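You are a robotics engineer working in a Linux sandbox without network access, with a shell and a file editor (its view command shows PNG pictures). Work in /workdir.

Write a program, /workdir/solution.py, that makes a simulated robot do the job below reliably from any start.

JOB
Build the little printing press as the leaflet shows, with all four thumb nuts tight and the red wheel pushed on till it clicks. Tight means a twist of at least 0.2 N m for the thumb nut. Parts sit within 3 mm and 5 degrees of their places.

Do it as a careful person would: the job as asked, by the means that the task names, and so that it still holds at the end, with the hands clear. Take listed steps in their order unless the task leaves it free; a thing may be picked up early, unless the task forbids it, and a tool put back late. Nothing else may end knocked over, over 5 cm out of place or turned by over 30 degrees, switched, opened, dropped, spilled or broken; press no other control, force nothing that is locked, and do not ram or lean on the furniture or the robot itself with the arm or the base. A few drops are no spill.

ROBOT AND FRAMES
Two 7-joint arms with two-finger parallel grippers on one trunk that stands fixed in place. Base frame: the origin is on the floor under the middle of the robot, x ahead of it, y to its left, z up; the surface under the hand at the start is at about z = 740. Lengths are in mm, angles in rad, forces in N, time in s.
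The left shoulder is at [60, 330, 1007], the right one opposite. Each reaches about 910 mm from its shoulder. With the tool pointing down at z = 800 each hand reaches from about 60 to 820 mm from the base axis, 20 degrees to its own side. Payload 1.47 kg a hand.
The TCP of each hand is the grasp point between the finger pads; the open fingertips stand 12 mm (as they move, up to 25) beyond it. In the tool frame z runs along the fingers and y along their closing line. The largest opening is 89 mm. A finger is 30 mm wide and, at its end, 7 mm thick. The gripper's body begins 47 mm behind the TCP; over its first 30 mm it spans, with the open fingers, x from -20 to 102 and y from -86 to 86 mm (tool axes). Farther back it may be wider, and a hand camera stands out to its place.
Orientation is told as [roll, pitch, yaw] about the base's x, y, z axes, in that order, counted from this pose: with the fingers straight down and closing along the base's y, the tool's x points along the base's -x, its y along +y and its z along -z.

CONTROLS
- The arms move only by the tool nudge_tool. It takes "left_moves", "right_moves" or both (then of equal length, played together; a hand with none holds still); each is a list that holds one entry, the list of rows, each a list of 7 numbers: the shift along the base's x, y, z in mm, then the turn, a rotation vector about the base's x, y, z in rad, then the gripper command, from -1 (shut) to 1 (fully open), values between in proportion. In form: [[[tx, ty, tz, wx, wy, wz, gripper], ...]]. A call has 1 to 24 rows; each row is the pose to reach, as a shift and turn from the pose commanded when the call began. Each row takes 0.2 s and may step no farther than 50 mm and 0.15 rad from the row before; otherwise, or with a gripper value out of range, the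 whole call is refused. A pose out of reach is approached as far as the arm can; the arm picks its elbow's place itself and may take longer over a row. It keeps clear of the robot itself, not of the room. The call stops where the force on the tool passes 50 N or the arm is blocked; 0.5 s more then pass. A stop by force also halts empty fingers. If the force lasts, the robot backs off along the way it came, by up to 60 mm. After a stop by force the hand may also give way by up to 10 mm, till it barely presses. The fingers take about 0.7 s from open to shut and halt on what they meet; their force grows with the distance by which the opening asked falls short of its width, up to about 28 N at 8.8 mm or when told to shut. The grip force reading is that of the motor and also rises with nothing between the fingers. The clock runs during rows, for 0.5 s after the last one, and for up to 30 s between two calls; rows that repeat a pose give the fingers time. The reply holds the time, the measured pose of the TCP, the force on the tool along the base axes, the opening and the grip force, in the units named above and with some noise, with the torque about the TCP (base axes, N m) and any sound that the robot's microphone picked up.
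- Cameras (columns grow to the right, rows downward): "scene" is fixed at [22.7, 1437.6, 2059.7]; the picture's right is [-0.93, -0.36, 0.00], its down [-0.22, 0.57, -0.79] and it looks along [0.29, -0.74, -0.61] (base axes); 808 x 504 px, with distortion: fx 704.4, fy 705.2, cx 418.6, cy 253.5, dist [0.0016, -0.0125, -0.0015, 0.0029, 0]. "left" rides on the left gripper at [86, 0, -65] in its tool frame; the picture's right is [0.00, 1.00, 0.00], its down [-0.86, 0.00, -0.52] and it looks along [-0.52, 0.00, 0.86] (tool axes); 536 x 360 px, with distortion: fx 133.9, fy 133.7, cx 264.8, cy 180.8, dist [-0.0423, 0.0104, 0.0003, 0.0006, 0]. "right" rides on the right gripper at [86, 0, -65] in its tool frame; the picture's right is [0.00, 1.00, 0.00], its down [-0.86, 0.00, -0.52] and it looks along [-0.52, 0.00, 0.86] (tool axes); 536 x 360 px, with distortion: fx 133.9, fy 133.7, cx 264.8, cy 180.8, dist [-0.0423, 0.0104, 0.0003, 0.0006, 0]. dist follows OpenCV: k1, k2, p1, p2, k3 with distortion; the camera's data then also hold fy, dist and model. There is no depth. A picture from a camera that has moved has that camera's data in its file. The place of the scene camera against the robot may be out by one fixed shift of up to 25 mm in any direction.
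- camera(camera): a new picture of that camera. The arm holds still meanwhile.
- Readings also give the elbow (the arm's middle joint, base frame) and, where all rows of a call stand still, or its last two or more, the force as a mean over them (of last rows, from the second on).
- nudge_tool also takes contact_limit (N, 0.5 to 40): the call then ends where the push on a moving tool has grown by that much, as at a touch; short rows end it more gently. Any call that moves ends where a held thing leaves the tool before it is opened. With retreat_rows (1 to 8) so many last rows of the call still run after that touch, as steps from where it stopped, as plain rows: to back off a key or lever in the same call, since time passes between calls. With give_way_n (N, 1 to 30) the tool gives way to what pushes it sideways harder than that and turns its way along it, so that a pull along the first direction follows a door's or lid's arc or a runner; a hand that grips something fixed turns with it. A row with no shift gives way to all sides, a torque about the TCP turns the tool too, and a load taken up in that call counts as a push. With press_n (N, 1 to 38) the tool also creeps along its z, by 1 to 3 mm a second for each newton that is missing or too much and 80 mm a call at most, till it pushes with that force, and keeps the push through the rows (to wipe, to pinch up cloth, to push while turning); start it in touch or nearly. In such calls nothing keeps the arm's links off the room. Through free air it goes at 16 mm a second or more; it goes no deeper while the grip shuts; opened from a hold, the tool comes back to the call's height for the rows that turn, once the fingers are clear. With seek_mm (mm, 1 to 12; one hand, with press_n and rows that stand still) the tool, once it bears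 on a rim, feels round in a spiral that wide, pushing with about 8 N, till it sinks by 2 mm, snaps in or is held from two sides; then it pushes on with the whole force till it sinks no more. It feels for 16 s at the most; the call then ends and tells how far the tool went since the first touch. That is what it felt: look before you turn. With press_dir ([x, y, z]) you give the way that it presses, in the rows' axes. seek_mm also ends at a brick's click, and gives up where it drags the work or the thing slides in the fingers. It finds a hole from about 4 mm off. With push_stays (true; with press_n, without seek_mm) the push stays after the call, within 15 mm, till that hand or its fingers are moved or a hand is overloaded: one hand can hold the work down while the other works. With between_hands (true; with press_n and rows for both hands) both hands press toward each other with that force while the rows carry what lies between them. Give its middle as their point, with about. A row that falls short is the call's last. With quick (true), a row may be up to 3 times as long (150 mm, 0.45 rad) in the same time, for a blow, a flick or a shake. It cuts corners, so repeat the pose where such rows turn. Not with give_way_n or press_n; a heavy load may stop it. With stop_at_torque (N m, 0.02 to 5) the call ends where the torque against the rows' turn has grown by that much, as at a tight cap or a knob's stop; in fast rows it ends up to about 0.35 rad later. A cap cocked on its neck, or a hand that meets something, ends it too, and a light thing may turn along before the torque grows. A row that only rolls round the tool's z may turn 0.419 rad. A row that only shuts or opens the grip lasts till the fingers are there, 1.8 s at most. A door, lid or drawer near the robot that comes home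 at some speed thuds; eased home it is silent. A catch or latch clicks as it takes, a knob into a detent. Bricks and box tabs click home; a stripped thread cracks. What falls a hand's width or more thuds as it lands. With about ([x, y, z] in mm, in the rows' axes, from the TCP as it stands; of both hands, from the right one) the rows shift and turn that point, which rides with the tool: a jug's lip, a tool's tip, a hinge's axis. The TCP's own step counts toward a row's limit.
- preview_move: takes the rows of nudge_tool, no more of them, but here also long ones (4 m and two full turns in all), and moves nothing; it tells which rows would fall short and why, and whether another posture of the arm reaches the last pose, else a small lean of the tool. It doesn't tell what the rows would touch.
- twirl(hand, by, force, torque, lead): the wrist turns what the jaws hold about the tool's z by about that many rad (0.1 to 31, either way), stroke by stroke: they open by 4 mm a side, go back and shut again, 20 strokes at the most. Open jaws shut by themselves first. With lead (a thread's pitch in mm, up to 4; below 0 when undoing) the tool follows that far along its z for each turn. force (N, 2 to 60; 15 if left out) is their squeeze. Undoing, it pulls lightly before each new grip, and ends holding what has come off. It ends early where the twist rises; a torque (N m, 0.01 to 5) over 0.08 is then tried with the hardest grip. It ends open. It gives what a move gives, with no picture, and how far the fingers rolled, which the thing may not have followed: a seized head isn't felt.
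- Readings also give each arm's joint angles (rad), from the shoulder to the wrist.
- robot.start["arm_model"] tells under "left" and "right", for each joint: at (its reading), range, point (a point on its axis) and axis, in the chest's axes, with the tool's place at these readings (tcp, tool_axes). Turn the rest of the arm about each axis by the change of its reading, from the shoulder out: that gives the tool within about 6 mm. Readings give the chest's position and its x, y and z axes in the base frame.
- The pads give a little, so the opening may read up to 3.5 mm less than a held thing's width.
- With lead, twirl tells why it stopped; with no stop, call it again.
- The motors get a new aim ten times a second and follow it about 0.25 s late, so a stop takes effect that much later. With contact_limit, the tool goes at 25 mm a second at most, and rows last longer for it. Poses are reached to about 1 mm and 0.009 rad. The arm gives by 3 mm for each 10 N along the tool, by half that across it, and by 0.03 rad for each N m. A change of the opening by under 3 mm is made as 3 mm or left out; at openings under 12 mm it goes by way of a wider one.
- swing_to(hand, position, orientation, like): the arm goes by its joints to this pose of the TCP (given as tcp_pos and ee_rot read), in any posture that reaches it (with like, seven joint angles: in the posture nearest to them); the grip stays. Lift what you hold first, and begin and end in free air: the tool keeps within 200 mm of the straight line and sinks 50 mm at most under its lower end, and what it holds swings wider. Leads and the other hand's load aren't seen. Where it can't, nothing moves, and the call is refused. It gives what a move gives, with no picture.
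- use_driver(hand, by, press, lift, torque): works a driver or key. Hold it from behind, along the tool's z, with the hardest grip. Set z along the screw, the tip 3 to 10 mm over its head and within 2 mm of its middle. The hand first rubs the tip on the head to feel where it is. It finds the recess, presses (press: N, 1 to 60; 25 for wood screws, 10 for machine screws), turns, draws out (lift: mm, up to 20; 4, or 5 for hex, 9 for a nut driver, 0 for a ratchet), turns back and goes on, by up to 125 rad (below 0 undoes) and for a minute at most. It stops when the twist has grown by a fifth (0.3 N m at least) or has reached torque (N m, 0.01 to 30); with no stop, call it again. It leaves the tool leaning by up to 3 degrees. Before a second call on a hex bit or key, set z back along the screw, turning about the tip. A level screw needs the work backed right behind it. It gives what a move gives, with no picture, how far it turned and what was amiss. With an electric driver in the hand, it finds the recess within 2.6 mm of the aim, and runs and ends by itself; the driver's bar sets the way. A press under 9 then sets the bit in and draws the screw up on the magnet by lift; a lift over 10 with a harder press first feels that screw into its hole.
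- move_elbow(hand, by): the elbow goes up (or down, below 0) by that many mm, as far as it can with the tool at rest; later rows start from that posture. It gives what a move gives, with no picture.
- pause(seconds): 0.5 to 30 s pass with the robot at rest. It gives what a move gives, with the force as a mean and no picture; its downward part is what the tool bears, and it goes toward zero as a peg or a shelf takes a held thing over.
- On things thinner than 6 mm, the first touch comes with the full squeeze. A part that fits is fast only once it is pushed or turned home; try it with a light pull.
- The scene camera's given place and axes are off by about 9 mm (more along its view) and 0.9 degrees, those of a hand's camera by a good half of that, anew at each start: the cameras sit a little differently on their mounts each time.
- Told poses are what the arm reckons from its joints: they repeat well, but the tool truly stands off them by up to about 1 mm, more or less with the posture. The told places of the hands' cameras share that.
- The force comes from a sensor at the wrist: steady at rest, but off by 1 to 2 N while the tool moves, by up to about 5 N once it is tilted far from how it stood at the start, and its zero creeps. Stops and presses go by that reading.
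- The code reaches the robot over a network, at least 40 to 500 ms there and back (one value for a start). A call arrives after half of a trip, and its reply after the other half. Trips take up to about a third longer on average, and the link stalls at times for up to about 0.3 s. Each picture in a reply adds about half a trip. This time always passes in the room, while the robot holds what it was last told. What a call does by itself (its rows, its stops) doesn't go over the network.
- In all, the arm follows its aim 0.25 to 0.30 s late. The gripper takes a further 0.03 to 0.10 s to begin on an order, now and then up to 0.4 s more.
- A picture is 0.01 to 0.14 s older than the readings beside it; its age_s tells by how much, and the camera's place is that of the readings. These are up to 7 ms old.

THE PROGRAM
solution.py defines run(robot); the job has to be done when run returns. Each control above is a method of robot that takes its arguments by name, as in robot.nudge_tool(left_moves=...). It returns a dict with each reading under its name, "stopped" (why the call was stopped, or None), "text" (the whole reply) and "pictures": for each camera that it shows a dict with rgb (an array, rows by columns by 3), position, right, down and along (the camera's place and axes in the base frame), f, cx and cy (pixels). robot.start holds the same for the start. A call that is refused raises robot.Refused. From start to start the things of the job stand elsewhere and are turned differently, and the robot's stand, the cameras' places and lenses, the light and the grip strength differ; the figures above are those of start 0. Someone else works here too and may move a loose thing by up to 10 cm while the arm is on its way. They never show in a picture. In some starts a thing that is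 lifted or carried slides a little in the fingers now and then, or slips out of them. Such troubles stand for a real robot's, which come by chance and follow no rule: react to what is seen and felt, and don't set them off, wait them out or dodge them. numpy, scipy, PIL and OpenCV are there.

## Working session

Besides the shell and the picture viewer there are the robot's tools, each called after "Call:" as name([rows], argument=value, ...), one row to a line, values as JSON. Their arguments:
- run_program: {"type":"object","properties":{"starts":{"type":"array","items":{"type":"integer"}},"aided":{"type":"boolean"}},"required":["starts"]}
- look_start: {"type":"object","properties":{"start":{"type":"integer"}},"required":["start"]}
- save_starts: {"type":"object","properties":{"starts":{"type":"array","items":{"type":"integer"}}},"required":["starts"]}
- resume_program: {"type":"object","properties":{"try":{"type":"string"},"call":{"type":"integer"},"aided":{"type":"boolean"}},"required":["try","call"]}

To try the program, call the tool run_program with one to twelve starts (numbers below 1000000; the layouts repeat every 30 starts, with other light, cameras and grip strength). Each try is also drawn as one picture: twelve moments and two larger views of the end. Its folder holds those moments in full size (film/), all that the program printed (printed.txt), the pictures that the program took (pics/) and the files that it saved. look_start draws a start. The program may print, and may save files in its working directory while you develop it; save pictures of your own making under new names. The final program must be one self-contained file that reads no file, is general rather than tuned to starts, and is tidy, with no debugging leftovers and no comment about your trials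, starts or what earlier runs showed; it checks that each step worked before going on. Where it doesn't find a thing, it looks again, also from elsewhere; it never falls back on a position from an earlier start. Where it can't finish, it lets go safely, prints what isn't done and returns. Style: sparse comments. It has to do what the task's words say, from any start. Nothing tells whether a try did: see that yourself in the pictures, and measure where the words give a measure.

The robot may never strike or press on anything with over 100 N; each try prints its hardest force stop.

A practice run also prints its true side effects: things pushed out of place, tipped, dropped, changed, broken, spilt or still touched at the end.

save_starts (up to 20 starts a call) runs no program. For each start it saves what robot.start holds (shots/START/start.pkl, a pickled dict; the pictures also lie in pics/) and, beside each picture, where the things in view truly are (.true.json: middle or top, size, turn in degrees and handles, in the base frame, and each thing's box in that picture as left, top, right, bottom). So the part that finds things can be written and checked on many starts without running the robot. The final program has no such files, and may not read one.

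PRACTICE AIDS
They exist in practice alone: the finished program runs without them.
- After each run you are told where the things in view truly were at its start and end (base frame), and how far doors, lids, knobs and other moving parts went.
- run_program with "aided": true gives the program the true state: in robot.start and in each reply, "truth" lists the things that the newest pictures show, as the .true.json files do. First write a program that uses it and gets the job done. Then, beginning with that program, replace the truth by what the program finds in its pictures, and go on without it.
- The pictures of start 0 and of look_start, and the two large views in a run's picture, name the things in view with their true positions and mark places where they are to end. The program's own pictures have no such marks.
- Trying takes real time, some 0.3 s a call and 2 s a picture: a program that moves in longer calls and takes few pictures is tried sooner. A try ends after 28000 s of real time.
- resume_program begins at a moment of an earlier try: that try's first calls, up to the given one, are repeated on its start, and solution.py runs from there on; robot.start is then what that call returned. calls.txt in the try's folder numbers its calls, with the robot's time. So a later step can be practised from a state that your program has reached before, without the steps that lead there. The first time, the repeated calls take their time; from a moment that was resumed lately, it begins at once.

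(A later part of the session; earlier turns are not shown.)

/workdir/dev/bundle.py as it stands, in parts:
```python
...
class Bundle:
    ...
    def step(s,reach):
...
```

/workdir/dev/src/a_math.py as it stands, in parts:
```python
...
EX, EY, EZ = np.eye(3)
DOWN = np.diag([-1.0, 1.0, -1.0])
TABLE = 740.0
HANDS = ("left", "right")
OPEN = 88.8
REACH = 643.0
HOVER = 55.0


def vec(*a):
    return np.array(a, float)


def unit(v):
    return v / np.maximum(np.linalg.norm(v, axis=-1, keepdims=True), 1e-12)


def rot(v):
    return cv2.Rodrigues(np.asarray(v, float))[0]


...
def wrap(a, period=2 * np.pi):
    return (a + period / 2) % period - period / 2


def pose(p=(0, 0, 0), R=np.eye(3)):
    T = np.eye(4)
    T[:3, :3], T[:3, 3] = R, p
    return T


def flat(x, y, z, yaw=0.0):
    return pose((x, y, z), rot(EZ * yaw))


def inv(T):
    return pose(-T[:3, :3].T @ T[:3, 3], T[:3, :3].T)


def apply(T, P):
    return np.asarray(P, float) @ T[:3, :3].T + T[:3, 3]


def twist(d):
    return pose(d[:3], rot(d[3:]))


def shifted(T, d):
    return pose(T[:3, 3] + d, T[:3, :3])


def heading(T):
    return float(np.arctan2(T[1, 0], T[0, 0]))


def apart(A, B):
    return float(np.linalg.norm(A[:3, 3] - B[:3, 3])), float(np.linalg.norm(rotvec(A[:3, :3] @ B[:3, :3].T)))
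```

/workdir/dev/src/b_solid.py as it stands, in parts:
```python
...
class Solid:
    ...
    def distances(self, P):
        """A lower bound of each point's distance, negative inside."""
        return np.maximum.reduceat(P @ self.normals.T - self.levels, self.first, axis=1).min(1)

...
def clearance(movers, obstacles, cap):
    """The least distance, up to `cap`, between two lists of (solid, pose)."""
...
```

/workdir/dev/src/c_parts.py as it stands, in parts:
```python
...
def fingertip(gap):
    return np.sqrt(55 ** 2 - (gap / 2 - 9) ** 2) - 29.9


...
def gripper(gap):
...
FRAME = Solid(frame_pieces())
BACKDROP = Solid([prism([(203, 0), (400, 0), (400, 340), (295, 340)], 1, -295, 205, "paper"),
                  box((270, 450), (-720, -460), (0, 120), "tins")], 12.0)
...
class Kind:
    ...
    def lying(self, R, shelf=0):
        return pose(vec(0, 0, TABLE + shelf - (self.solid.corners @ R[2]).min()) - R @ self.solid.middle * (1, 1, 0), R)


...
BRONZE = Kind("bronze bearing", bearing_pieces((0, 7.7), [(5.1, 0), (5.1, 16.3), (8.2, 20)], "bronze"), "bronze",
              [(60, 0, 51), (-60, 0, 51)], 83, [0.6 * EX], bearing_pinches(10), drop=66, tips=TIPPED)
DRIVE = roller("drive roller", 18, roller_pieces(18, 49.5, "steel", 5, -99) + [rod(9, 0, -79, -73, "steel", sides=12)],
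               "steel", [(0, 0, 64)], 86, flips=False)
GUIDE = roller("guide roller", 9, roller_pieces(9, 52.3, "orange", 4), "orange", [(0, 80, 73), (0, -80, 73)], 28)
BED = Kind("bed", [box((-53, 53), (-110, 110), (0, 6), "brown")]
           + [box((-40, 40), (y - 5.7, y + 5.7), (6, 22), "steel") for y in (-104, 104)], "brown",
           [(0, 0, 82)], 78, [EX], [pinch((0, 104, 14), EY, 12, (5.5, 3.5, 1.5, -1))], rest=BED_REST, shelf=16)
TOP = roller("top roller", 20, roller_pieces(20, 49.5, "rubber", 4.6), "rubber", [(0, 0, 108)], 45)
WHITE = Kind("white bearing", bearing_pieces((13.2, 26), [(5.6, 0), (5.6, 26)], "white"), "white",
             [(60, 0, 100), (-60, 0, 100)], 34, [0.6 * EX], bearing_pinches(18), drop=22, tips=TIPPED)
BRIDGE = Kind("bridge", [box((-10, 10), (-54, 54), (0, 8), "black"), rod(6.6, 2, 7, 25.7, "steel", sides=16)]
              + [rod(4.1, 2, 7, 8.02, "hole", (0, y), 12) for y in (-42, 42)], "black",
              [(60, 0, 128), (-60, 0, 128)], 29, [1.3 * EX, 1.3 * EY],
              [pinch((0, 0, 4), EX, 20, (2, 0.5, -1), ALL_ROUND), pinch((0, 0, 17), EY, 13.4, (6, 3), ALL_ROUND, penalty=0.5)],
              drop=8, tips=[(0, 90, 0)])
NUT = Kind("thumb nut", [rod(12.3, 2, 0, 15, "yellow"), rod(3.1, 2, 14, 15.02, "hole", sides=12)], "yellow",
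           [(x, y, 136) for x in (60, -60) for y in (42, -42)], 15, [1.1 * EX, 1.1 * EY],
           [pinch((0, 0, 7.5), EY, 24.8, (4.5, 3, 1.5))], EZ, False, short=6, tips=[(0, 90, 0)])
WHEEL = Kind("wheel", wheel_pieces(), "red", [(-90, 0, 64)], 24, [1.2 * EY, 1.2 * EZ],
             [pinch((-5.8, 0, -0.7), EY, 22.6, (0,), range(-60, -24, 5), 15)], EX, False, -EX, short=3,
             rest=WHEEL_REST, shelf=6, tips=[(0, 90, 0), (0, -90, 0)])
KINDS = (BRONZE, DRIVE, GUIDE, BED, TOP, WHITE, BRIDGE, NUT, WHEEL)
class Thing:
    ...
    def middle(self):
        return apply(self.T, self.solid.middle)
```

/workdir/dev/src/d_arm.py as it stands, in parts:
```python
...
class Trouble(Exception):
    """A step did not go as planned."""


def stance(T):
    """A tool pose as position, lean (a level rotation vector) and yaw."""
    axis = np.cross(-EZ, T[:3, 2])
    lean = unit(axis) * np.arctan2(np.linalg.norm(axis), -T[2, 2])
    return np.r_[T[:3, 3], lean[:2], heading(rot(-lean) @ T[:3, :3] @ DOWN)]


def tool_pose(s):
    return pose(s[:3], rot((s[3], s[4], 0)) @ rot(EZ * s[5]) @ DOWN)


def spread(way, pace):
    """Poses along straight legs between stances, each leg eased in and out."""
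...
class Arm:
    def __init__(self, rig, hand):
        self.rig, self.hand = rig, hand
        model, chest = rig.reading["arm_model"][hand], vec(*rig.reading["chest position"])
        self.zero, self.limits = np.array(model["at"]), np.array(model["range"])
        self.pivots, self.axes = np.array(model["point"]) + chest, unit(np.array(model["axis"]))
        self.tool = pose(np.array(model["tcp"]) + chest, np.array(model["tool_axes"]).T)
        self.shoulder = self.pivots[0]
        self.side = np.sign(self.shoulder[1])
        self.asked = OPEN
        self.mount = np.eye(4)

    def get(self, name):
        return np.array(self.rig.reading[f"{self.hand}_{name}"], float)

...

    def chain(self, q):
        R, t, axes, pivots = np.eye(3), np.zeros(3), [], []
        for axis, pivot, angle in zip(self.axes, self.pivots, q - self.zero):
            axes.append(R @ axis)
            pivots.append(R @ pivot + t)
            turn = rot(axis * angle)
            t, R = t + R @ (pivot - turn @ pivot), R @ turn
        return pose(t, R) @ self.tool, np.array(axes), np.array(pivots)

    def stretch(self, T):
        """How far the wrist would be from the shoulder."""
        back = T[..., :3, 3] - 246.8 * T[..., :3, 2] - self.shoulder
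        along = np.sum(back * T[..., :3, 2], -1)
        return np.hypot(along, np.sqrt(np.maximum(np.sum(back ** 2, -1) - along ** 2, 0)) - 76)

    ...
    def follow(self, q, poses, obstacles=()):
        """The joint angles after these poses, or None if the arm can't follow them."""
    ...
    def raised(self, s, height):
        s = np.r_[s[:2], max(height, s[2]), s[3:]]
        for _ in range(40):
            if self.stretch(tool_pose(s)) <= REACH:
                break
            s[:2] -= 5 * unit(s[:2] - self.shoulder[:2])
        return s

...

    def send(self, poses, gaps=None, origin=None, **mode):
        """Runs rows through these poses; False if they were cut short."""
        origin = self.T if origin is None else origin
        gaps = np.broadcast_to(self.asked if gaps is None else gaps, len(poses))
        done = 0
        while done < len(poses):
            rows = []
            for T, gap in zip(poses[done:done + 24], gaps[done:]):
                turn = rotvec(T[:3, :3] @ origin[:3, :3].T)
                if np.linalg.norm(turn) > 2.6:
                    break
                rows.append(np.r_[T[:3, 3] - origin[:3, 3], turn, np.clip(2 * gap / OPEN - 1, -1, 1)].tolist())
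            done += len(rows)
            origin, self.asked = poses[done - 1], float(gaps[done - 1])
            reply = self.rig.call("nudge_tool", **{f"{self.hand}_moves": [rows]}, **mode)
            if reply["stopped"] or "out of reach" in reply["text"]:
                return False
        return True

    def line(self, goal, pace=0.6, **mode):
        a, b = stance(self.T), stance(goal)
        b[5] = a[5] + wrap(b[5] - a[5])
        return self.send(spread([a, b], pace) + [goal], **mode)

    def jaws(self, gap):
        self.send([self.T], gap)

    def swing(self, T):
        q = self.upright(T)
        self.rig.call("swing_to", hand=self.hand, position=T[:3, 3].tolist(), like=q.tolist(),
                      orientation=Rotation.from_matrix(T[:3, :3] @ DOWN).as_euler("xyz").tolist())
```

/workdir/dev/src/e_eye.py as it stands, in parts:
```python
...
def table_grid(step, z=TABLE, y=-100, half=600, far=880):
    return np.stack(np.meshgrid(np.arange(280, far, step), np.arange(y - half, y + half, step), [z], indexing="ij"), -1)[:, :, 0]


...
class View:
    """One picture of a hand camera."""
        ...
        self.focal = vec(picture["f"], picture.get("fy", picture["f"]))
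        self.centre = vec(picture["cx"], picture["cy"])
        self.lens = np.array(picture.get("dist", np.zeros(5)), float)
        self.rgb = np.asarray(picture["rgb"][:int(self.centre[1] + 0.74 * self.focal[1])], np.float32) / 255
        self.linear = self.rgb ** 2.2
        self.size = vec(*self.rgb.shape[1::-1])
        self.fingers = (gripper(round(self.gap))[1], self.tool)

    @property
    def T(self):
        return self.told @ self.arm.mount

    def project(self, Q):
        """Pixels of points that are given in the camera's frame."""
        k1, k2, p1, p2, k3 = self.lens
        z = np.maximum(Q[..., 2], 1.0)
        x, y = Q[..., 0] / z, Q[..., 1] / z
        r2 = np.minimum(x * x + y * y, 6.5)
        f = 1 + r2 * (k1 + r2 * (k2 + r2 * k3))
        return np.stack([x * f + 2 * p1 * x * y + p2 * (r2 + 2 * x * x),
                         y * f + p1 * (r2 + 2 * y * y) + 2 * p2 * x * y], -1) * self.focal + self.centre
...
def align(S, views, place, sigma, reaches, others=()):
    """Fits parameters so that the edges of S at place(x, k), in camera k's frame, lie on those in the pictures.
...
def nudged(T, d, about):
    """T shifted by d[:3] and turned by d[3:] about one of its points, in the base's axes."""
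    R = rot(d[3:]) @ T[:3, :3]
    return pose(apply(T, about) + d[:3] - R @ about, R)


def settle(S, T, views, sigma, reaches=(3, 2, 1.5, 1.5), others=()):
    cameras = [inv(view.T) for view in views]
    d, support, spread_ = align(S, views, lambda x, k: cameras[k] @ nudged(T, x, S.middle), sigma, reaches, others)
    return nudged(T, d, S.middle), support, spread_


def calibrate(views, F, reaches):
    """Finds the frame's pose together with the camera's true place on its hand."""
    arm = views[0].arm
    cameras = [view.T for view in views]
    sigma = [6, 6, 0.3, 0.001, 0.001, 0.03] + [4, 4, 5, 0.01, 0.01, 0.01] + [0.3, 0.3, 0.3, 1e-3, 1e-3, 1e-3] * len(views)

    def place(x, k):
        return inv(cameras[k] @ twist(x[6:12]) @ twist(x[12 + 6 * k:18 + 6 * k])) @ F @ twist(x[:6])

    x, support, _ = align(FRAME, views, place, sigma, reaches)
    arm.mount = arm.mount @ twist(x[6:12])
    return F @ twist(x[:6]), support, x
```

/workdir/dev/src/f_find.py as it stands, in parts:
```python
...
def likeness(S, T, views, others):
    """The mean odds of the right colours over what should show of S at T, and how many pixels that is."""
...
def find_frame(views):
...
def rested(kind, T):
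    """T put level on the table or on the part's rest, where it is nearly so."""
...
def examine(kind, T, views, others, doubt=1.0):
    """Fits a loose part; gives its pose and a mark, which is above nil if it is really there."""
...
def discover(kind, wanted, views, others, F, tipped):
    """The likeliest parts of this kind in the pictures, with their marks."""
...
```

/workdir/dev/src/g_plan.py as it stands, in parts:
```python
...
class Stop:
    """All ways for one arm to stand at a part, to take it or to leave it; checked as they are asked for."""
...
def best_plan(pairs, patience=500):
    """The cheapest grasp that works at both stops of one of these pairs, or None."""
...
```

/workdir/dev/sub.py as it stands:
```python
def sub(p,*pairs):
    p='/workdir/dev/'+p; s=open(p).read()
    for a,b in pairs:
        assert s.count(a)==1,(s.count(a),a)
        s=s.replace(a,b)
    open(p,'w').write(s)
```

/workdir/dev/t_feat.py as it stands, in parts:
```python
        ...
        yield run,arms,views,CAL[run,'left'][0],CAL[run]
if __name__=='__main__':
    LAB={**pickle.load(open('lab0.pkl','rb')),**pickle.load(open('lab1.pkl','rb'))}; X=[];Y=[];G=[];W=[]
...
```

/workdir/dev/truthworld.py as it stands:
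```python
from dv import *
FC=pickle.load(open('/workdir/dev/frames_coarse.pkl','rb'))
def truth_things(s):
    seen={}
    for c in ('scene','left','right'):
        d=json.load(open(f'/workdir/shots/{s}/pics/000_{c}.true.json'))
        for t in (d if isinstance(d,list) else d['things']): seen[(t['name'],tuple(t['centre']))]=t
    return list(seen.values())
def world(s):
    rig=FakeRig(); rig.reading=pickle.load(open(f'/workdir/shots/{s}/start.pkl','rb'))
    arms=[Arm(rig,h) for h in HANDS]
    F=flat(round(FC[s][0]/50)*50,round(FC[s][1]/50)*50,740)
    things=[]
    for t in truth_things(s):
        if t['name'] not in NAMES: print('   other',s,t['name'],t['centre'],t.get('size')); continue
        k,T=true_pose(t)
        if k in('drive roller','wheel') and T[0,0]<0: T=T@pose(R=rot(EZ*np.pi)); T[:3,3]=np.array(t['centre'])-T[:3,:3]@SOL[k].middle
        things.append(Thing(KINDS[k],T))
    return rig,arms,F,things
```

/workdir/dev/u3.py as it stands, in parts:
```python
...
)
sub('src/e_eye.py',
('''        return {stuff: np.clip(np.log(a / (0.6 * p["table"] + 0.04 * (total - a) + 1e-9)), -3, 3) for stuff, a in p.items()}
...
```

```bash
cd /workdir/dev; export OMP_NUM_THREADS=1 OPENBLAS_NUM_THREADS=1; python - <<'E'
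from sub import sub
sub('src/d_arm.py',
('''        self.asked = OPEN
        self.mount = np.eye(4)
''','''        self.asked, self.load, self.mount = OPEN, None, np.eye(4)
'''),
('''    def chain(self, q):''','''    @property
    def force(self):
        return self.get("force")

    def chain(self, q):'''),
('''    def send(self, poses, gaps=None, origin=None, **mode):
        """Runs rows through these poses; False if they were cut short."""
        origin = self.T if origin is None else origin
        gaps = np.broadcast_to(self.asked if gaps is None else gaps, len(poses))
        done = 0
''','''    def send(self, poses, gaps=None, **mode):
        """Runs rows through these poses; False if they were cut short."""
        origin, done = self.T, 0
        gaps = np.broadcast_to(self.asked if gaps is None else gaps, len(poses))
'''),
('''            if reply["stopped"] or "out of reach" in reply["text"]:
                return False
        return True

    def line(self, goal, pace=0.6, **mode):
        a, b = stance(self.T), stance(goal)
        b[5] = a[5] + wrap(b[5] - a[5])
        return self.send(spread([a, b], pace) + [goal], **mode)

    def jaws(self, gap):
        self.send([self.T], gap)

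    def swing(self, T):
        q = self.upright(T)
        self.rig.call("swing_to", hand=self.hand, position=T[:3, 3].tolist(), like=q.tolist(),
                      orientation=Rotation.from_matrix(T[:3, :3] @ DOWN).as_euler("xyz").tolist())
''','''            self.check_load()
            if reply["stopped"] or "out of reach" in reply["text"]:
                return False
        return True

    def check_load(self):
        if self.load and abs(self.gap - self.load.width) > 3:
            raise Trouble(f"the {self.load.kind.name} slipped")

    def line(self, *goals, pace=0.6, hold=1, gap=None, **mode):
        way = np.array([stance(T) for T in (self.T, *goals)])
        way[:, 5] = np.unwrap(way[:, 5])
        return self.send(spread(way, pace) + [goals[-1]] * hold, gap, **mode)

    def creep(self, goal, limit=4):
        """Goes slowly towards `goal` till something is touched; tells how far it stays off."""
        self.line(goal, pace=0.06, contact_limit=limit)
        return apart(self.T, goal)[0]

    def back(self, by):
        """Draws the tool back along the fingers, as far as the arm reaches."""
        self.line(tool_pose(self.raised(stance(self.T @ flat(0, 0, -by)), 0)), hold=0)

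    def jaws(self, gap):
        self.load = None
        self.send([self.T], gap)

    def swing(self, T):
        self.rig.call("swing_to", hand=self.hand, position=T[:3, 3].tolist(), like=self.upright(T).tolist(),
                      orientation=Rotation.from_matrix(T[:3, :3] @ DOWN).as_euler("xyz").tolist())
        self.check_load()
'''))
E
cat > src/h_rig.py <<'E'


# ---------------------------------------------------------------- moving and looking about the table

class Rig:
    """The robot and what it knows of the table."""

    def __init__(self, robot):
        self.robot, self.reading = robot, dict(robot.start)
        self.arms = [Arm(self, hand) for hand in HANDS]
        self.F, self.things, self.rests, self.busy = None, [], [], None
        self.lost, self.fallen = {}, set()

    def call(self, name, **arguments):
        try:
            reply = getattr(self.robot, name)(**arguments)
        except self.robot.Refused as refusal:
            raise Trouble(f"the robot refused: {refusal}")
        self.reading.update({"heard": None, **reply})
        return reply

    def look(self, arm):
        return View(self.call("camera", camera=arm.hand)["pictures"][arm.hand], arm)

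    def loose(self, kind):
        return [t for t in self.things if t.kind is kind and t.seat is None]

    def solids(self, *but):
        return [(FRAME, self.F), (BACKDROP, self.F)] + [(t.solid, t.T) for t in self.things if t not in but]

    def obstacles(self, *but):
        return self.solids(*but) + self.rests if self.F is not None else []

    def parking(self, arm):
        return tool_pose(vec(360, 470 * arm.side, 1030, 0, 0, 1.57 * arm.side))

    def park(self):
        if self.busy:
            self.travel(self.busy, self.parking(self.busy), hold=0)
        self.busy = None

    def travel(self, arm, goal, gap=None, hold=2):
        """Goes through free air to `goal`: straight where the arm stays well placed, else by its joints, high up."""
        if self.busy is not arm:
            self.park()
        self.busy, load = arm, arm.load
        body = [(gripper(round(max(arm.gap, gap or 0)))[0], np.eye(4))] + ([(load.solid, load.hold)] if load else [])
        obstacles = self.obstacles(load)
        route = arm.route(arm.T, arm.q, goal, body, obstacles)
        upright = arm.upright(goal)
        if route is None or upright is not None and np.abs(route[1] - upright)[:6].max() > (1.0 if load else 0.6):
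            here, there = (tool_pose(arm.raised(stance(T), 1030)) for T in (arm.T, goal))
            start = arm.upright(there)
            up = arm.route(arm.T, arm.q, here, body, obstacles)
            down = start is not None and arm.route(there, start, goal, body, obstacles)
            if up and down:
                if not arm.send(up[0]):
                    raise Trouble("the arm was stopped on its way up")
                arm.swing(there)
                route = arm.route(arm.T, arm.q, goal, body, obstacles) or down
        if route is None:
            raise Trouble("there is no free way")
        if not arm.send(route[0] + [goal] * max(hold, not route[0]), gap):
            raise Trouble("the arm was stopped on its way")

    def tour(self, arm, stances):
        """Pictures from those of these stances that the arm gets to."""
        for s in stances:
            try:
                self.travel(arm, tool_pose(arm.raised(vec(*s), 0)), OPEN)
            except Trouble:
                continue
            yield self.look(arm)

    def round_trip(self, arm, shift=0):
        (x, y), s = self.F[:2, 3] + shift, arm.side
        return list(self.tour(arm, [
            (520, y + 330 * s, 990, 0, 0, 0.7 * s), (x - 20, y + 10 * s, 935, 0, 0, (0.45 if y * s < 230 else 0.9) * s),
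            (x - 10, y, 935, 0, 0, 1.57 * s), (x + 20, y, 935, 0, -0.4, 3.14 * s),
            (x + 30, y + 280 * s, 960, 0, -0.5, 3.14 * s), (450, y + 230 * s, 960, 0, -0.5, 3.14 * s)]))

    def survey(self):
        """Finds the frame, sets the hand cameras right by it, and finds the parts."""
        views = [View(self.reading["pictures"][arm.hand], arm) for arm in self.arms]
        for arm in self.arms:
            arm.swing(self.parking(arm))
        self.F = find_frame(views)
        for arm, y in itertools.product(self.arms, (0, 250)):
            if self.F is None:
                self.F = find_frame(list(self.tour(arm, [(480, y * arm.side, 1100, 0, 0, a * arm.side) for a in (0.7, 1.57)])))
        if self.F is None:
            raise Trouble("the frame was not found")
        views, fits = [], []
        for arm in self.arms:
            own = self.round_trip(arm)
            if len(own) < 3:
                raise Trouble("the frame can't be looked at")
            F, _ = calibrate(own, self.F, (14, 10, 8, 6, 4, 3))
            F, support = calibrate(own, F, (2, 1.5, 1.5))
            views += own
            fits.append((support - 0.002 * np.linalg.norm(F[:3, 3] - arm.shoulder), F))
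        self.F = max(fits, key=lambda fit: fit[0])[1]
        self.scan(views)

    def scan(self, views, kinds=None):
        """Forgets the loose parts that these pictures show to be gone, and looks in them for the missing ones."""
        for thing in [t for t in self.things if t.seat is None]:
            colour, pixels = likeness(thing.solid, thing.T, views, self.solids(thing))
            if pixels > 100 and colour < -0.3:
                self.forget(thing)
        for kind in kinds or (WHEEL, BED, TOP, GUIDE, DRIVE, BRIDGE, WHITE, NUT, BRONZE):
            wanted = len(kind.seats) - sum(t.kind is kind for t in self.things)
            for _, T in discover(kind, wanted, views, self.solids(), self.F, kind in self.fallen)[:wanted] if wanted else ():
                self.things.append(Thing(kind, T))
                if kind.rest and kind not in self.lost:
                    self.rests.append((kind.rest, flat(T[0, 3], T[1, 3], TABLE, heading(T))))

    def forget(self, thing):
        self.things.remove(thing)
        self.lost[thing.kind] = thing.middle

    def search(self, kind):
        """Looks for a part of this kind: where one was last seen, then all over the table."""
        if kind in self.lost:
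            x, y, _ = self.lost[kind]
            arm = min(self.arms, key=lambda a: abs(y - a.shoulder[1]) - 150 * (a is self.busy))
            views, s = [], arm.side
            for view in self.tour(arm, [(x, y, 940, 0, 0, 1.57 * s), (x - 70, y + 60 * s, 940, 0, 0, 0.7 * s),
                                        (x - 20, y - 70 * s, 940, 0, -0.2, 2.6 * s)]):
                views.append(view)
                if len(views) > 1:
                    self.scan(views)
                    if self.loose(kind):
                        return
        self.fallen.add(kind)
        for shift in (vec(0, 0), vec(60, -110), vec(-80, 110)):
            self.scan([view for arm in sorted(self.arms, key=lambda a: a is not self.busy) for view in self.round_trip(arm, shift)])
            if self.loose(kind):
                return
        raise Stuck(f"no {kind.name} was found")
E
cat > src/i_job.py <<'E'


# ---------------------------------------------------------------- handling parts

class Builder(Rig):
    def seat_pose(self, kind, seat, F=None):
        return (self.F if F is None else F) @ flat(*kind.seats[seat])

    def sources(self, things):
        return [Stop(arm, t, t.T, self.obstacles(t)) for t in things for arm in self.arms]

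    def plan_mount(self, sources, seat):
        kind = sources[0].kind
        goal = shifted(self.seat_pose(kind, seat), kind.way * kind.short)
        obstacles = self.obstacles(*self.loose(kind))
        targets = {arm: Stop(arm, sources[0].thing, goal, obstacles, kind.rise, kind.way, kind.drop) for arm in self.arms}
        return best_plan([(source, targets[source.arm]) for source in sources]), targets

    def free_spots(self, thing, near):
        """Level places on the table with room all round for this part and the fingers, the nearest first."""
        grid = table_grid(30.0, TABLE + 6, self.F[1, 3], 480, self.F[0, 3]).reshape(-1, 3)
        room = np.min([S.distances(apply(inv(T), grid)) for S, T in self.obstacles(thing)], 0)
        room = np.minimum(room, grid[:, 0] - 270) - thing.solid.radius
        cost = np.linalg.norm(grid[:, :2] - near, axis=1) + 6 * np.maximum(70 - room, 0)
        return [grid[k] * (1, 1, 0) for k in np.argsort(cost) if room[k] > 15]

    def plan_shift(self, sources, targets):
        """A plan to lay a part where, and so that, it can be taken for its seat; or at least nearer to upright."""
        kind = sources[0].kind
        for R in [np.eye(3)] + kind.tips:
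            for source in sources:
                thing = source.thing
                if R[2, 2] < 0.9 and R[2, 2] < thing.T[2, 2] + 0.5:
                    continue
                obstacles = self.obstacles(thing)
                spots = self.free_spots(thing, vec(440, 0))
                for spot, yaw in itertools.product(spots[:12:6], (0, np.pi / 2)):
                    T = flat(*spot, yaw) @ kind.lying(R)
                    plan = best_plan([(source, Stop(source.arm, thing, T, obstacles, 20))], 60)
                    if plan and (R[2, 2] < 0.9 or best_plan([(Stop(a, thing, T, obstacles), targets[a]) for a in self.arms])):
                        return plan
        return None

    def take(self, plan, lift=28):
        """Looks at the part from close by, pinches it and lifts it."""
        arm, thing = plan.arm, plan.thing
        kind, grasp = thing.kind, plan.turn @ plan.hold
        self.travel(arm, thing.T @ grasp @ flat(0, 0, -HOVER), plan.gap)
        view = self.look(arm)
        if thing.seat is None:
            T, mark = examine(kind, thing.T, [view], self.solids(thing), 0.3)
            if mark < 0:
                self.forget(thing)
                self.scan([view])
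                raise Trouble(f"the {kind.name} is not where it was")
            (shift, turn), thing.T = apart(T @ grasp, thing.T @ grasp), T
            if shift > 6 or turn > 0.15:
                raise Trouble(f"the {kind.name} lies otherwise")
        tool = thing.T @ grasp
        arm.line(tool @ flat(0, 0, -22))
        if arm.creep(tool, 6) < 3:
            arm.jaws(0)
        if arm.asked or abs(arm.gap - plan.width) > 2:
            arm.jaws(plan.gap)
            arm.back(HOVER)
            if thing.seat is None:
                self.forget(thing)
            raise Trouble(f"the {kind.name} was missed")
        thing.hold = shifted(inv(plan.hold), (inv(arm.T) @ tool)[:3, 3] * (1, 0, 1))
        arm.load, thing.width = thing, arm.gap
        if lift and not arm.line(shifted(arm.T, lift * EZ), pace=0.25, hold=0):
            raise Trouble(f"the {kind.name} is caught")

    def sight_load(self, arm, view):
        """Finds how the part sits between the fingers, where it may have slid."""
        thing, camera = arm.load, inv(view.T) @ arm.T
        S, others, fits = thing.solid, self.solids(thing), []
        droop = 0.04 if thing.kind is BED else 0.004
        for sag, sigma, reaches, bonus in [(0, [1.5, 0.5, 0.7, droop, 0.03, 0.004], (3, 2, 1.5, 1.5), 0.08)] \
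                + [(sag, [4, 0.5, 4, 3 * droop, 0.2, 0.01], (9, 6, 4, 3, 2, 1.5), 0) for sag in (0, 6)]:
            hold = shifted(thing.hold, -sag * arm.T[2, :3])
            pivot = apply(inv(hold), vec(0, 0, fingertip(thing.width) - 5))
            d, support, _ = align(S, [view], lambda x, k: camera @ nudged(hold, x, pivot), sigma, reaches, others)
            fits.append((support + bonus, nudged(hold, d, pivot)))
        support, thing.hold = max(fits, key=lambda fit: fit[0])
        thing.T = arm.T @ thing.hold
        return support

    def sight_frame(self, view):
        """The frame as this picture shows it, which shares the picture's errors with the parts in it."""
        return settle(FRAME, self.F, [view], [1, 1, 0.7, 0.002, 0.002, 0.004], (3, 2, 1.5, 1.5), self.solids()[2:])[0]

    def feel_in(self, arm, tool, way, start, end, offsets):
        """Slides the load from `start` to `end` along its way, feeling about where it is held up; gives the last aim."""
        side, base, deepest, height, tries = np.zeros(3), np.zeros(3), start, start, iter(offsets)
        for _ in range(len(offsets) + 12):
            arm.send([shifted(tool, side + way * height)] * 2)
            idle = arm.force
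            arm.creep(shifted(tool, side + way * end))
            height, push = (arm.T - tool)[:3, 3] @ way, arm.force - idle
            if height < end + (2.6 if end < 0 else 1):
                return shifted(tool, side)
            if height < deepest - 3:
                base, deepest, tries = side, height, iter(offsets)
            push -= way * (push @ way)
            if np.linalg.norm(push) > 2.5:
                side = side + 0.5 * unit(push)
            elif (offset := next(tries, None)) is not None:
                side = base + offset
            else:
                break
            height += 3
        arm.line(shifted(tool, side + way * start), pace=0.25)
        raise Trouble(f"the {arm.load.kind.name} does not go in")

    def set_in(self, plan, seat):
        """Brings the held part to its seat, slides it in and lets go."""
        arm, thing, kind, way = plan.arm, plan.thing, plan.thing.kind, plan.way
        for attempt in range(3):
            self.travel(arm, shifted(plan.goal, way * plan.rise) @ inv(thing.hold))
            view = self.look(arm)
            self.sight_load(arm, view)
            goal = self.sight_frame(view) @ inv(self.F) @ plan.goal
            tool = goal @ inv(thing.hold)
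            if apart(tool, plan.goal @ plan.hold)[0] > 12 or arm.follow(arm.q, [shifted(tool, way * plan.rise)]) is None \
                    or clearance([(gripper(round(thing.width + 7))[0], shifted(tool, way * plan.drop))], self.obstacles(thing), 1) < 0:
                raise Trouble(f"the {kind.name} has slid in the fingers")
            arm.line(shifted(tool, way * plan.rise))
            try:
                if kind is BED:
                    tilted = nudged(tool, np.r_[0, 0, 0, 0.04 * goal[:3, 0] * -1], thing.hold[:3, 3])
                    arm.line(shifted(tilted, way * plan.rise))
                    tool = shifted(tool, (self.feel_in(arm, tilted, way, plan.rise, 5, kind.offsets) - tilted)[:3, 3])
                    if arm.creep(shifted(tool, -1.5 * way), 6) > 3:
                        arm.line(shifted(tilted, way * 5), shifted(tilted, way * plan.rise), pace=0.25)
                        raise Trouble("the bed does not go down")
                else:
                    tool = self.feel_in(arm, tool, way, plan.rise, plan.drop or -1.5, kind.offsets)
                break
            except Trouble:
                arm.check_load()
                if attempt == 2:
                    raise
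        if kind is WHEEL:
            self.click_on(arm, way)
        self.let_go(arm, way)
        thing.T, thing.seat = shifted(plan.goal, -way * kind.short * (kind is WHEEL)), seat
        if kind is NUT:
            thing.T = goal

    def let_go(self, arm, way=EZ):
        width = arm.load.width
        arm.jaws(width + 9)
        clear = arm.T @ flat(0, 0, -18)
        arm.line(clear, tool_pose(arm.raised(stance(shifted(clear, 25 * way)), 0)), pace=0.5, hold=2)

    def set_down(self, arm, T):
        """Lays the held part on the table."""
        thing = arm.load
        self.travel(arm, shifted(T, 20 * EZ) @ inv(thing.hold))
        self.sight_load(arm, self.look(arm))
        if apart(thing.T, T)[1] > 0.5:
            T = pose(T[:3, 3], thing.T[:3, :3])
        tool = T @ inv(thing.hold)
        arm.line(shifted(tool, 15 * EZ))
        arm.creep(shifted(tool, -5 * EZ))
        thing.T = rested(thing.kind, arm.T @ thing.hold)
        self.let_go(arm)

    def click_on(self, arm, way):
        """Pushes the wheel till it snaps onto the shaft, then takes the load off the hand."""
        arm.send([shifted(arm.T, 1.5 * way)] * 3)
        idle, snapped = arm.force, False
        for _ in range(24):
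            arm.send([shifted(arm.T, -way)] * 2)
            snapped = self.reading["heard"] is not None
            if snapped or (arm.force - idle) @ way > 44:
                break
        for _ in range(4):
            load = arm.force - idle
            if np.linalg.norm(load) > 2:
                arm.send([shifted(arm.T, 0.15 * load)] * 3)
        if not snapped:
            arm.line(shifted(arm.T, 25 * way), pace=0.1)
            raise Trouble("the wheel does not click")

    def recover(self):
        """Frees the hands after a step has gone wrong."""
        for arm in self.arms:
            thing = arm.load
            if thing:
                thing.T, thing.seat = arm.T @ thing.hold, None
                if arm.gap < 4:
                    arm.load = None
                    self.forget(thing)
                    self.fallen.add(thing.kind)
                else:
                    thing.width = arm.gap
                    spot = self.free_spots(thing, thing.T[:2, 3])[0]
                    R = max([np.eye(3)] + thing.kind.tips, key=lambda R: R[2] @ thing.T[2, :3])
                    level = nudged(thing.T, np.r_[0, 0, 0, np.cross(thing.T[:3, :3] @ R[2], EZ)], thing.solid.middle)
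                    self.set_down(arm, shifted(thing.kind.lying(level[:3, :3]), spot))

    def mount(self, kind, seat):
        """One go at bringing a part of this kind to this seat."""
        if not self.loose(kind):
            self.search(kind)
        sources = self.sources(self.loose(kind))
        plan, targets = self.plan_mount(sources, seat)
        if plan:
            self.take(plan)
            self.set_in(plan, seat)
            return self.confirm(plan.arm, plan.thing)
        plan = self.plan_shift(sources, targets)
        if plan is None:
            for thing in self.loose(kind):
                self.forget(thing)
            raise Trouble(f"no {kind.name} can be taken")
        self.take(plan)
        self.set_down(plan.arm, plan.goal)

    def gauge(self, thing, views, sigma):
        """How a part that should be in its seat is off it, and how well it is seen there."""
        F = self.sight_frame(views[0])
        seat = F @ inv(self.F) @ thing.T
        others = [(S, F @ inv(self.F) @ T) for S, T in self.solids(thing)]
        fits = [settle(thing.solid, shifted(seat, thing.kind.way * h), views, sigma, (4, 3, 2, 1.5), others) for h in (0, 6)]
        T, support, _ = max(fits, key=lambda fit: fit[1] + 0.05 * (fit is fits[0]))
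        return T[:3, 3] - seat[:3, 3], support, likeness(thing.solid, T, views, others)

    def confirm(self, arm, thing):
        self.gauge(thing, [self.look(arm)], [1, 2, 3, 0.02, 0.02, 0.02])

    # ------------------------------------------------------------ nuts and bed

    def plan_stroke(self, nut):
        """The arm and the tool poses for the longest turn of this nut, as upright as may be."""
        obstacles, options = self.obstacles(nut), []
        home = self.seat_pose(NUT, nut.seat)[:3, 3]
        for lean in (0, 0.14, -0.14, 0.28, -0.28, 0.42, -0.42):
            R = rot(EY * lean) @ DOWN
            hold = pose(EZ * (3.5 + 12 * abs(lean)) - R[:, 2] * fingertip(24.8), R)
            tools = np.array([flat(*home, -a) @ hold for a in np.arange(45) * STEP])
            free = np.array([clearance([(gripper(32)[0], T)], obstacles, 3) > 1 for T in tools])
            for arm in self.arms:
                inward = np.sum(tools[:, :2, 0] * unit(arm.shoulder[:2] - tools[:, :2, 3]), 1)
                good = np.tile(free & (arm.stretch(tools) < REACH - 4) & (inward < 0.8), 2)
                for k in np.nonzero(good[:45])[0]:
                    run = np.arange(k, k + np.argmin(np.r_[good[k:k + 19], False])) % 45
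                    options.append((8 * abs(lean) - len(run) + inward[run].max() + 2 * (arm is not self.busy), arm, tools[run]))
            if lean <= 0 and options and min(option[0] for option in options) < 8 * abs(lean) - 17.5:
                break
        for _, arm, tools in sorted(options, key=lambda option: option[0])[:30]:
            q = arm.upright(tools[0], obstacles)
            if len(tools) > 5 and q is not None and arm.follow(q, tools, obstacles) is not None:
                return arm, [shifted(T, (nut.T[:3, 3] - home) * (1, 1, 0)) for T in tools]
        raise Stuck("a thumb nut is out of reach")

    def tighten(self, nut):
        """Runs the nut down its stud, stroke by stroke, and on till it takes a firm twist."""
        arm, stroke = self.plan_stroke(nut)
        axis, turned_by = nut.T[:3, 3], 0.0

        def sunk(T, angle):
            return shifted(T, EZ * max(NUT.short - 0.3 - PITCH * angle / (2 * np.pi), 0))

        def twisted():
            return arm.get("ft_torque")[2] + np.cross(arm.T[:3, 3] - axis, arm.force)[2] / 1000

        self.travel(arm, shifted(stroke[0], 28 * EZ), 33)
        if arm.creep(sunk(stroke[0], 0), 6) > 2.5:
            arm.back(30)
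            raise Trouble("the fingers don't get down to the thumb nut")
        idle = twisted()
        arm.jaws(0)
        while turned_by < 10 * 2 * np.pi and abs(arm.gap - 24.8) < 2:
            if not arm.send([sunk(T, turned_by + STEP * k) for k, T in enumerate(stroke)][1:], stop_at_torque=0.12):
                twists = []
                while len(twists) < 12 and apart(arm.T, stroke[-1])[1] > 0.05:
                    arm.send([nudged(arm.T, vec(0, 0, 0, 0, 0, -0.05), apply(inv(arm.T), axis))] * 3)
                    twists.append(twisted() - idle)
                    if twists[-1] > 0.3 or len(twists) == 12 and np.median(twists[-5:]) > 0.22:
                        arm.jaws(33)
                        arm.line(shifted(arm.T, 30 * EZ), hold=2)
                        nut.T = shifted(nut.T, -EZ * NUT.short)
                        return
            steps = min(int(apart(arm.T, stroke[0])[1] / STEP), len(stroke) - 1)
            turned_by += apart(arm.T, stroke[0])[1]
            back = [sunk(T, turned_by) for T in stroke[steps::-1] + stroke[:1] * 2]
            arm.send([arm.T] + back, [33] * len(back) + [0])
        arm.jaws(33)
        arm.line(shifted(arm.T, 30 * EZ))
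        raise Trouble("the thumb nut does not get tight")

    def centre_bed(self):
        """Rolls the bed to the middle of the press, if it has run off."""
        bed = next(t for t in self.things if t.kind is BED)
        home = bed.T
        for _ in range(4):
            arm, (x, y) = min(self.arms, key=lambda a: abs(a.shoulder[1] - self.F[1, 3])), self.F[:2, 3]
            views = list(self.tour(arm, [(x - 30, y, 940, 0, 0, 0.45 * arm.side)]))
            if not views:
                continue
            F = self.sight_frame(views[0])
            others = [(S, F @ inv(self.F) @ T) for S, T in self.solids(bed)]
            fits = [settle(bed.solid, shifted(F @ inv(self.F) @ home, EY * d), views, [0.5, 8, 0.5, 0.003, 0.003, 0.003], (6, 4, 2, 1.5), others)
                    for d in range(-24, 25, 8)]
            off = (max(fits, key=lambda fit: fit[1])[0] - F @ inv(self.F) @ home)[1, 3]
            bed.T = shifted(home, EY * off)
            if abs(off) < 1.2:
                return
            plan = best_plan([(source, source) for source in self.sources([bed])])
            if plan:
                self.take(plan, 0)
                plan.arm.line(shifted(plan.arm.T, -EY * off), pace=0.03, hold=2, contact_limit=20)
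                self.let_go(plan.arm)
                bed.T = home
        raise Trouble("the bed does not stay in the middle")

    # ------------------------------------------------------------ the whole job

    def persist(self, step, done=lambda: False, *arguments):
        for _ in range(12):
            try:
                self.recover()
                step(*arguments)
                if done():
                    return
            except Trouble as trouble:
                last = trouble
        raise Stuck("too many attempts")

    def seated(self, kind, seat):
        return next((t for t in self.things if t.kind is kind and t.seat == seat), None)

    def build(self):
        self.survey()
        for kind in KINDS:
            for seat in range(len(kind.seats)):
                self.persist(self.mount, lambda: self.seated(kind, seat), kind, seat)
                if kind is NUT:
                    self.persist(self.tighten, lambda: True, self.seated(kind, seat))
        self.persist(self.centre_bed, lambda: True)


def run(robot):
    builder = Builder(robot)
    try:
        builder.build()
    except (Trouble, Stuck) as trouble:
        print("Not finished:", trouble)
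        builder.recover()
    builder.park()
E
python - <<'E'
from sub import sub
sub('src/d_arm.py',('''    """A step did not go as planned."""
''','''    """A step did not go as planned."""


class Stuck(Exception):
    """The job can't go on."""
'''))
sub('src/a_math.py',('HOVER = 55.0\n','HOVER = 55.0\nPITCH = 1.0\nSTEP = 2 * np.pi / 45\n'))
sub('src/e_eye.py',('return F @ twist(x[:6]), support, x','return F @ twist(x[:6]), support'))
E
cat > t_plan.py <<'E'
from truthworld import *
class Bot:
    Refused=KeyError
for s in map(int,sys.argv[1:]):
    rig,arms,F,things=world(s); bot=Bot(); bot.start=rig.reading
    B=Builder(bot); B.F=F; B.things=things; out=[]; t0=time.time()
    for t in things:
        if t.kind.rest: B.rests.append((t.kind.rest,flat(t.T[0,3],t.T[1,3],TABLE,heading(t.T))))
    for kind in KINDS:
        for seat in range(len(kind.seats)):
            if not B.loose(kind):
                out.append('(none %s)'%kind.name); t=Thing(kind,B.seat_pose(kind,seat)); t.seat=seat; B.things.append(t); continue
            for k in range(2):
                src=B.sources(B.loose(kind)); p,tg=B.plan_mount(src,seat)
                if p: break
                q=B.plan_shift(src,tg)
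                if q is None: break
                q.thing.T=q.goal; out.append('shift-'+q.arm.hand[0])
            if p is None: out.append('NO PLAN '+kind.name+str([t.middle[:2].round() for t in B.loose(kind)])); t=B.loose(kind)[0]
            else:
                t=p.thing; lean=lambda T:round(np.degrees(np.linalg.norm(stance(T)[3:5])))
                out.append(f'{kind.name[:3]}:{p.arm.hand[0]}{lean(t.T@p.turn@p.hold)}/{lean(p.goal@p.hold)}'+(f'd{p.drop}' if p.drop else '')+(f'w{p.width}' if p.width in(30,13.4) else '')); B.busy=p.arm
            t.seat=seat; t.T=B.seat_pose(kind,seat)
            if kind is NUT:
                try: a,st=B.plan_stroke(t); out.append(f'[{a.hand[0]}{len(st)},{lean(st[0])}]')
                except Stuck: out.append('[NO STROKE]')
    print(s,F[:2,3],' '.join(out),round(time.time()-t0),flush=True)
E
python t_plan.py 0 12 2 6 > o0.txt 2>&1 & python t_plan.py 19 16 9 28 > o1.txt 2>&1; wait; cat o0.txt o1.txt
```

```text
Traceback (most recent call last):
  File "/workdir/dev/t_plan.py", line 5, in <module>
    rig,arms,F,things=world(s); bot=Bot(); bot.start=rig.reading
                      ~~~~~^^^
  File "/workdir/dev/truthworld.py", line 18, in world
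    things.append(Thing(KINDS[k],T))
                        ~~~~~^^^
TypeError: tuple indices must be integers or slices, not str
Traceback (most recent call last):
  File "/workdir/dev/t_plan.py", line 5, in <module>
    rig,arms,F,things=world(s); bot=Bot(); bot.start=rig.reading
                      ~~~~~^^^
  File "/workdir/dev/truthworld.py", line 18, in world
    things.append(Thing(KINDS[k],T))
                        ~~~~~^^^
TypeError: tuple indices must be integers or slices, not str
```

```bash
cd /workdir/dev; export OMP_NUM_THREADS=1 OPENBLAS_NUM_THREADS=1; sed -i 's/Thing(KINDS\[k\],T)/Thing(KIND[k],T)/; s/: print(.   other.*; continue/: continue/' truthworld.py; python t_plan.py 0 12 2 6 > o0.txt 2>&1 & python t_plan.py 19 16 9 28 > o1.txt 2>&1; wait; cat o0.txt o1.txt
```

```text
0 [ 650. -100.] bro:r0/0d2 bro:r15/15d28 dri:r14/10 gui:l5/11 gui:l5/21d2 bed:r0/0 top:l5/11 whi:r0/0d19 whi:r5/5d16 bri:r0/0 bri:r0/0 shift-r thu:r5/5 [r19,8] NO PLAN thumb nut[array([ 533., -144.]), array([781., 279.])] [r19,0] thu:l5/5 [l19,0] (none thumb nut) whe:r32/25 19
12 [ 700. -100.] bro:r30/30d36 shift-r bro:r0/0d2 shift-l dri:r0/0 gui:l5/5 shift-l gui:r0/0 bed:r10/10 top:l15/18 whi:r10/10d19w30 whi:r0/0d19 bri:r10/10w13.4 bri:r0/0 shift-r shift-r NO PLAN thumb nut[array([ 577., -118.]), array([370., -10.]), array([520.,  20.]), array([458.,  97.])] [r8,24] shift-r NO PLAN thumb nut[array([370., -10.]), array([520.,  20.]), array([430., 110.])] [r12,8] thu:r0/0 [r19,0] thu:r0/0 [r19,0] whe:l40/40 43
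2 [ 650. -200.] bro:r0/0d2 bro:r10/10d19 dri:r5/5 gui:l5/11 shift-l gui:r0/0 bed:r0/0 top:r14/10 whi:r0/0d19 whi:r15/15d19 bri:r0/0 bri:r0/0 shift-r shift-r NO PLAN thumb nut[array([490.,  10.]), array([400., -20.]), array([449., 110.]), array([434., 203.])] [r19,0] thu:r0/0 [r19,0] thu:r0/0 [r19,0] thu:r0/0 [r19,0] whe:r25/25 17
6 [ 650. -300.] bro:r0/0d2 (none bronze bearing) dri:r0/0 gui:r5/5 NO PLAN guide roller[array([694.,  99.])] bed:r15/15 top:r0/0 whi:r0/0d19 whi:r0/0d19 bri:r0/0 bri:r0/0 thu:r0/0 [r19,0] thu:r0/0 [r19,0] thu:r0/0 [r19,0] NO PLAN thumb nut[array([805., 144.])] [r19,0] whe:r25/25 7
19 [700. -50.] bro:r35/35d36 bro:r0/0d2 dri:r14/10 gui:l0/10 NO PLAN guide roller[array([658., 359.])] bed:r10/10 top:l10/14 whi:r15/15d16w30 whi:r5/5d10 bri:r15/15w13.4 bri:r0/0 NO PLAN thumb nut[array([495., 262.]), array([565.,  42.]), array([777., 316.]), array([544., 289.])] [l11,24] thu:r10/10 [r13,16] thu:l5/5 [l19,0] shift-r thu:r0/0 [r19,0] NO PLAN wheel[array([812.,  54.])] 25
16 [650. 100.] bro:l5/5d46 bro:r0/0d2 NO PLAN drive roller[array([654., 286.])] gui:l5/5 gui:l0/0 bed:r0/0 top:l10/0 whi:l0/0d19 whi:r0/0d19 bri:l5/5w13.4 bri:r0/0 NO PLAN thumb nut[array([508., 106.]), array([791., 119.]), array([760., 504.]), array([511., 412.])] [l19,0] thu:l5/5 [l19,8] NO PLAN thumb nut[array([791., 119.]), array([511., 412.])] [l19,0] NO PLAN thumb nut[array([511., 412.])] [l19,0] shift-l whe:r25/25 33
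9 [650.   0.] bro:r15/15d28 bro:r0/0d2 NO PLAN drive roller[array([661., 203.])] gui:l0/10 gui:l0/10 bed:r0/0 top:l5/5 whi:l15/15d19 (none white bearing) bri:l10/10w13.4 bri:r0/0 NO PLAN thumb nut[array([409., 236.]), array([502., 110.]), array([487., 197.]), array([666., 483.])] [l18,8] shift-r shift-r NO PLAN thumb nut[array([430.,   0.]), array([490., -90.]), array([666., 483.])] [r18,8] thu:r0/0 [r19,0] thu:l0/0 [l19,0] NO PLAN wheel[array([803.,  58.])] 50
28 [ 650. -200.] bro:r0/0d2 (none bronze bearing) dri:r0/0 gui:l5/11 NO PLAN guide roller[array([688., 199.])] bed:r5/5 top:r11/5 whi:r0/0d19 whi:r0/0d19 bri:r0/0 bri:r10/10 thu:r0/0 [r19,0] thu:r0/0 [r19,0] NO PLAN thumb nut[array([828., 116.]), array([520., 269.])] [r19,0] thu:r10/10 [r19,0] whe:r25/25 8
```

```bash
cd /workdir/dev; export OMP_NUM_THREADS=1 OPENBLAS_NUM_THREADS=1; cat > t_why.py <<'E'
from truthworld import *
from collections import Counter
class Bot: Refused=KeyError
def setup(s,upto,seat):
    rig,arms,F,things=world(s); bot=Bot(); bot.start=rig.reading
    B=Builder(bot); B.F=F; B.things=things
    for t in things:
        if t.kind.rest: B.rests.append((t.kind.rest,flat(t.T[0,3],t.T[1,3],TABLE,heading(t.T))))
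    for kind in KINDS:
        for k in range(len(kind.seats)):
            if kind is upto and k==seat: return B
            t=(B.loose(kind) or [Thing(kind,None)])[0]; t.seat=k; t.T=B.seat_pose(kind,k)
            if t not in B.things: B.things.append(t)
def report(tag,st):
    fin=np.isfinite(st.cost); print(tag,st.arm.hand,'finite',fin.sum(),'grasps',fin.any(1).sum(),'checked',len(st.known),'ok',sum(np.isfinite(v[0]) for v in st.known.values()))
if __name__=='__main__':
  for s,kind,seat in ((0,NUT,0),(16,DRIVE,0),(9,WHEEL,0),(19,WHEEL,0),(6,GUIDE,1),(16,NUT,0)):
    B=setup(s,kind,seat); src=B.sources(B.loose(kind)); t0=time.time(); p,tg=B.plan_mount(src,seat); print('---',s,kind.name,p is not None,round(time.time()-t0,1),'fits',sum(kind.fits(g) for g in range(len(kind.grasps))),len(kind.grasps))
    for st in src: report(f' src {st.thing.middle[:2].round()}',st)
    for st in tg.values(): report(' tgt',st)
E
python t_why.py
```

```text
--- 0 thumb nut False 1.9 fits 150 150
 src [ 485. -220.] left finite 3116 grasps 150 checked 0 ok 0
 src [ 485. -220.] right finite 5132 grasps 150 checked 224 ok 90
 src [ 533. -144.] left finite 3556 grasps 150 checked 0 ok 0
 src [ 533. -144.] right finite 4597 grasps 150 checked 276 ok 1
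 src [781. 279.] left finite 2352 grasps 144 checked 0 ok 0
 src [781. 279.] right finite 0 grasps 0 checked 0 ok 0
 tgt left finite 1512 grasps 120 checked 0 ok 0
 tgt right finite 2404 grasps 144 checked 0 ok 0
--- 16 drive roller False 1.6 fits 98 100
 src [654. 286.] left finite 297 grasps 64 checked 495 ok 0
 src [654. 286.] right finite 121 grasps 32 checked 5 ok 0
 tgt left finite 712 grasps 72 checked 0 ok 0
 tgt right finite 496 grasps 68 checked 0 ok 0
--- 9 wheel False 0.9 fits 16 16
 src [803.  58.] left finite 0 grasps 0 checked 100 ok 0
 src [803.  58.] right finite 0 grasps 0 checked 156 ok 0
 tgt left finite 176 grasps 16 checked 0 ok 0
 tgt right finite 176 grasps 16 checked 0 ok 0
--- 19 wheel False 0.9 fits 16 16
 src [812.  54.] left finite 0 grasps 0 checked 150 ok 0
 src [812.  54.] right finite 0 grasps 0 checked 128 ok 0
 tgt left finite 174 grasps 16 checked 0 ok 0
 tgt right finite 176 grasps 16 checked 0 ok 0
--- 6 guide roller False 0.4 fits 100 100
 src [694.  99.] left finite 1280 grasps 100 checked 0 ok 0
 src [694.  99.] right finite 0 grasps 0 checked 418 ok 0
 tgt left finite 0 grasps 0 checked 0 ok 0
 tgt right finite 1612 grasps 100 checked 0 ok 0
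--- 16 thumb nut False 1.7 fits 150 150
 src [508. 106.] left finite 4684 grasps 150 checked 246 ok 0
 src [508. 106.] right finite 4092 grasps 150 checked 0 ok 0
 src [791. 119.] left finite 1632 grasps 132 checked 0 ok 0
 src [791. 119.] right finite 372 grasps 60 checked 0 ok 0
 src [760. 504.] left finite 2326 grasps 144 checked 28 ok 9
 src [760. 504.] right finite 0 grasps 0 checked 0 ok 0
 src [511. 412.] left finite 4892 grasps 150 checked 226 ok 0
 src [511. 412.] right finite 252 grasps 48 checked 0 ok 0
 tgt left finite 3088 grasps 150 checked 0 ok 0
 tgt right finite 972 grasps 96 checked 0 ok 0
```

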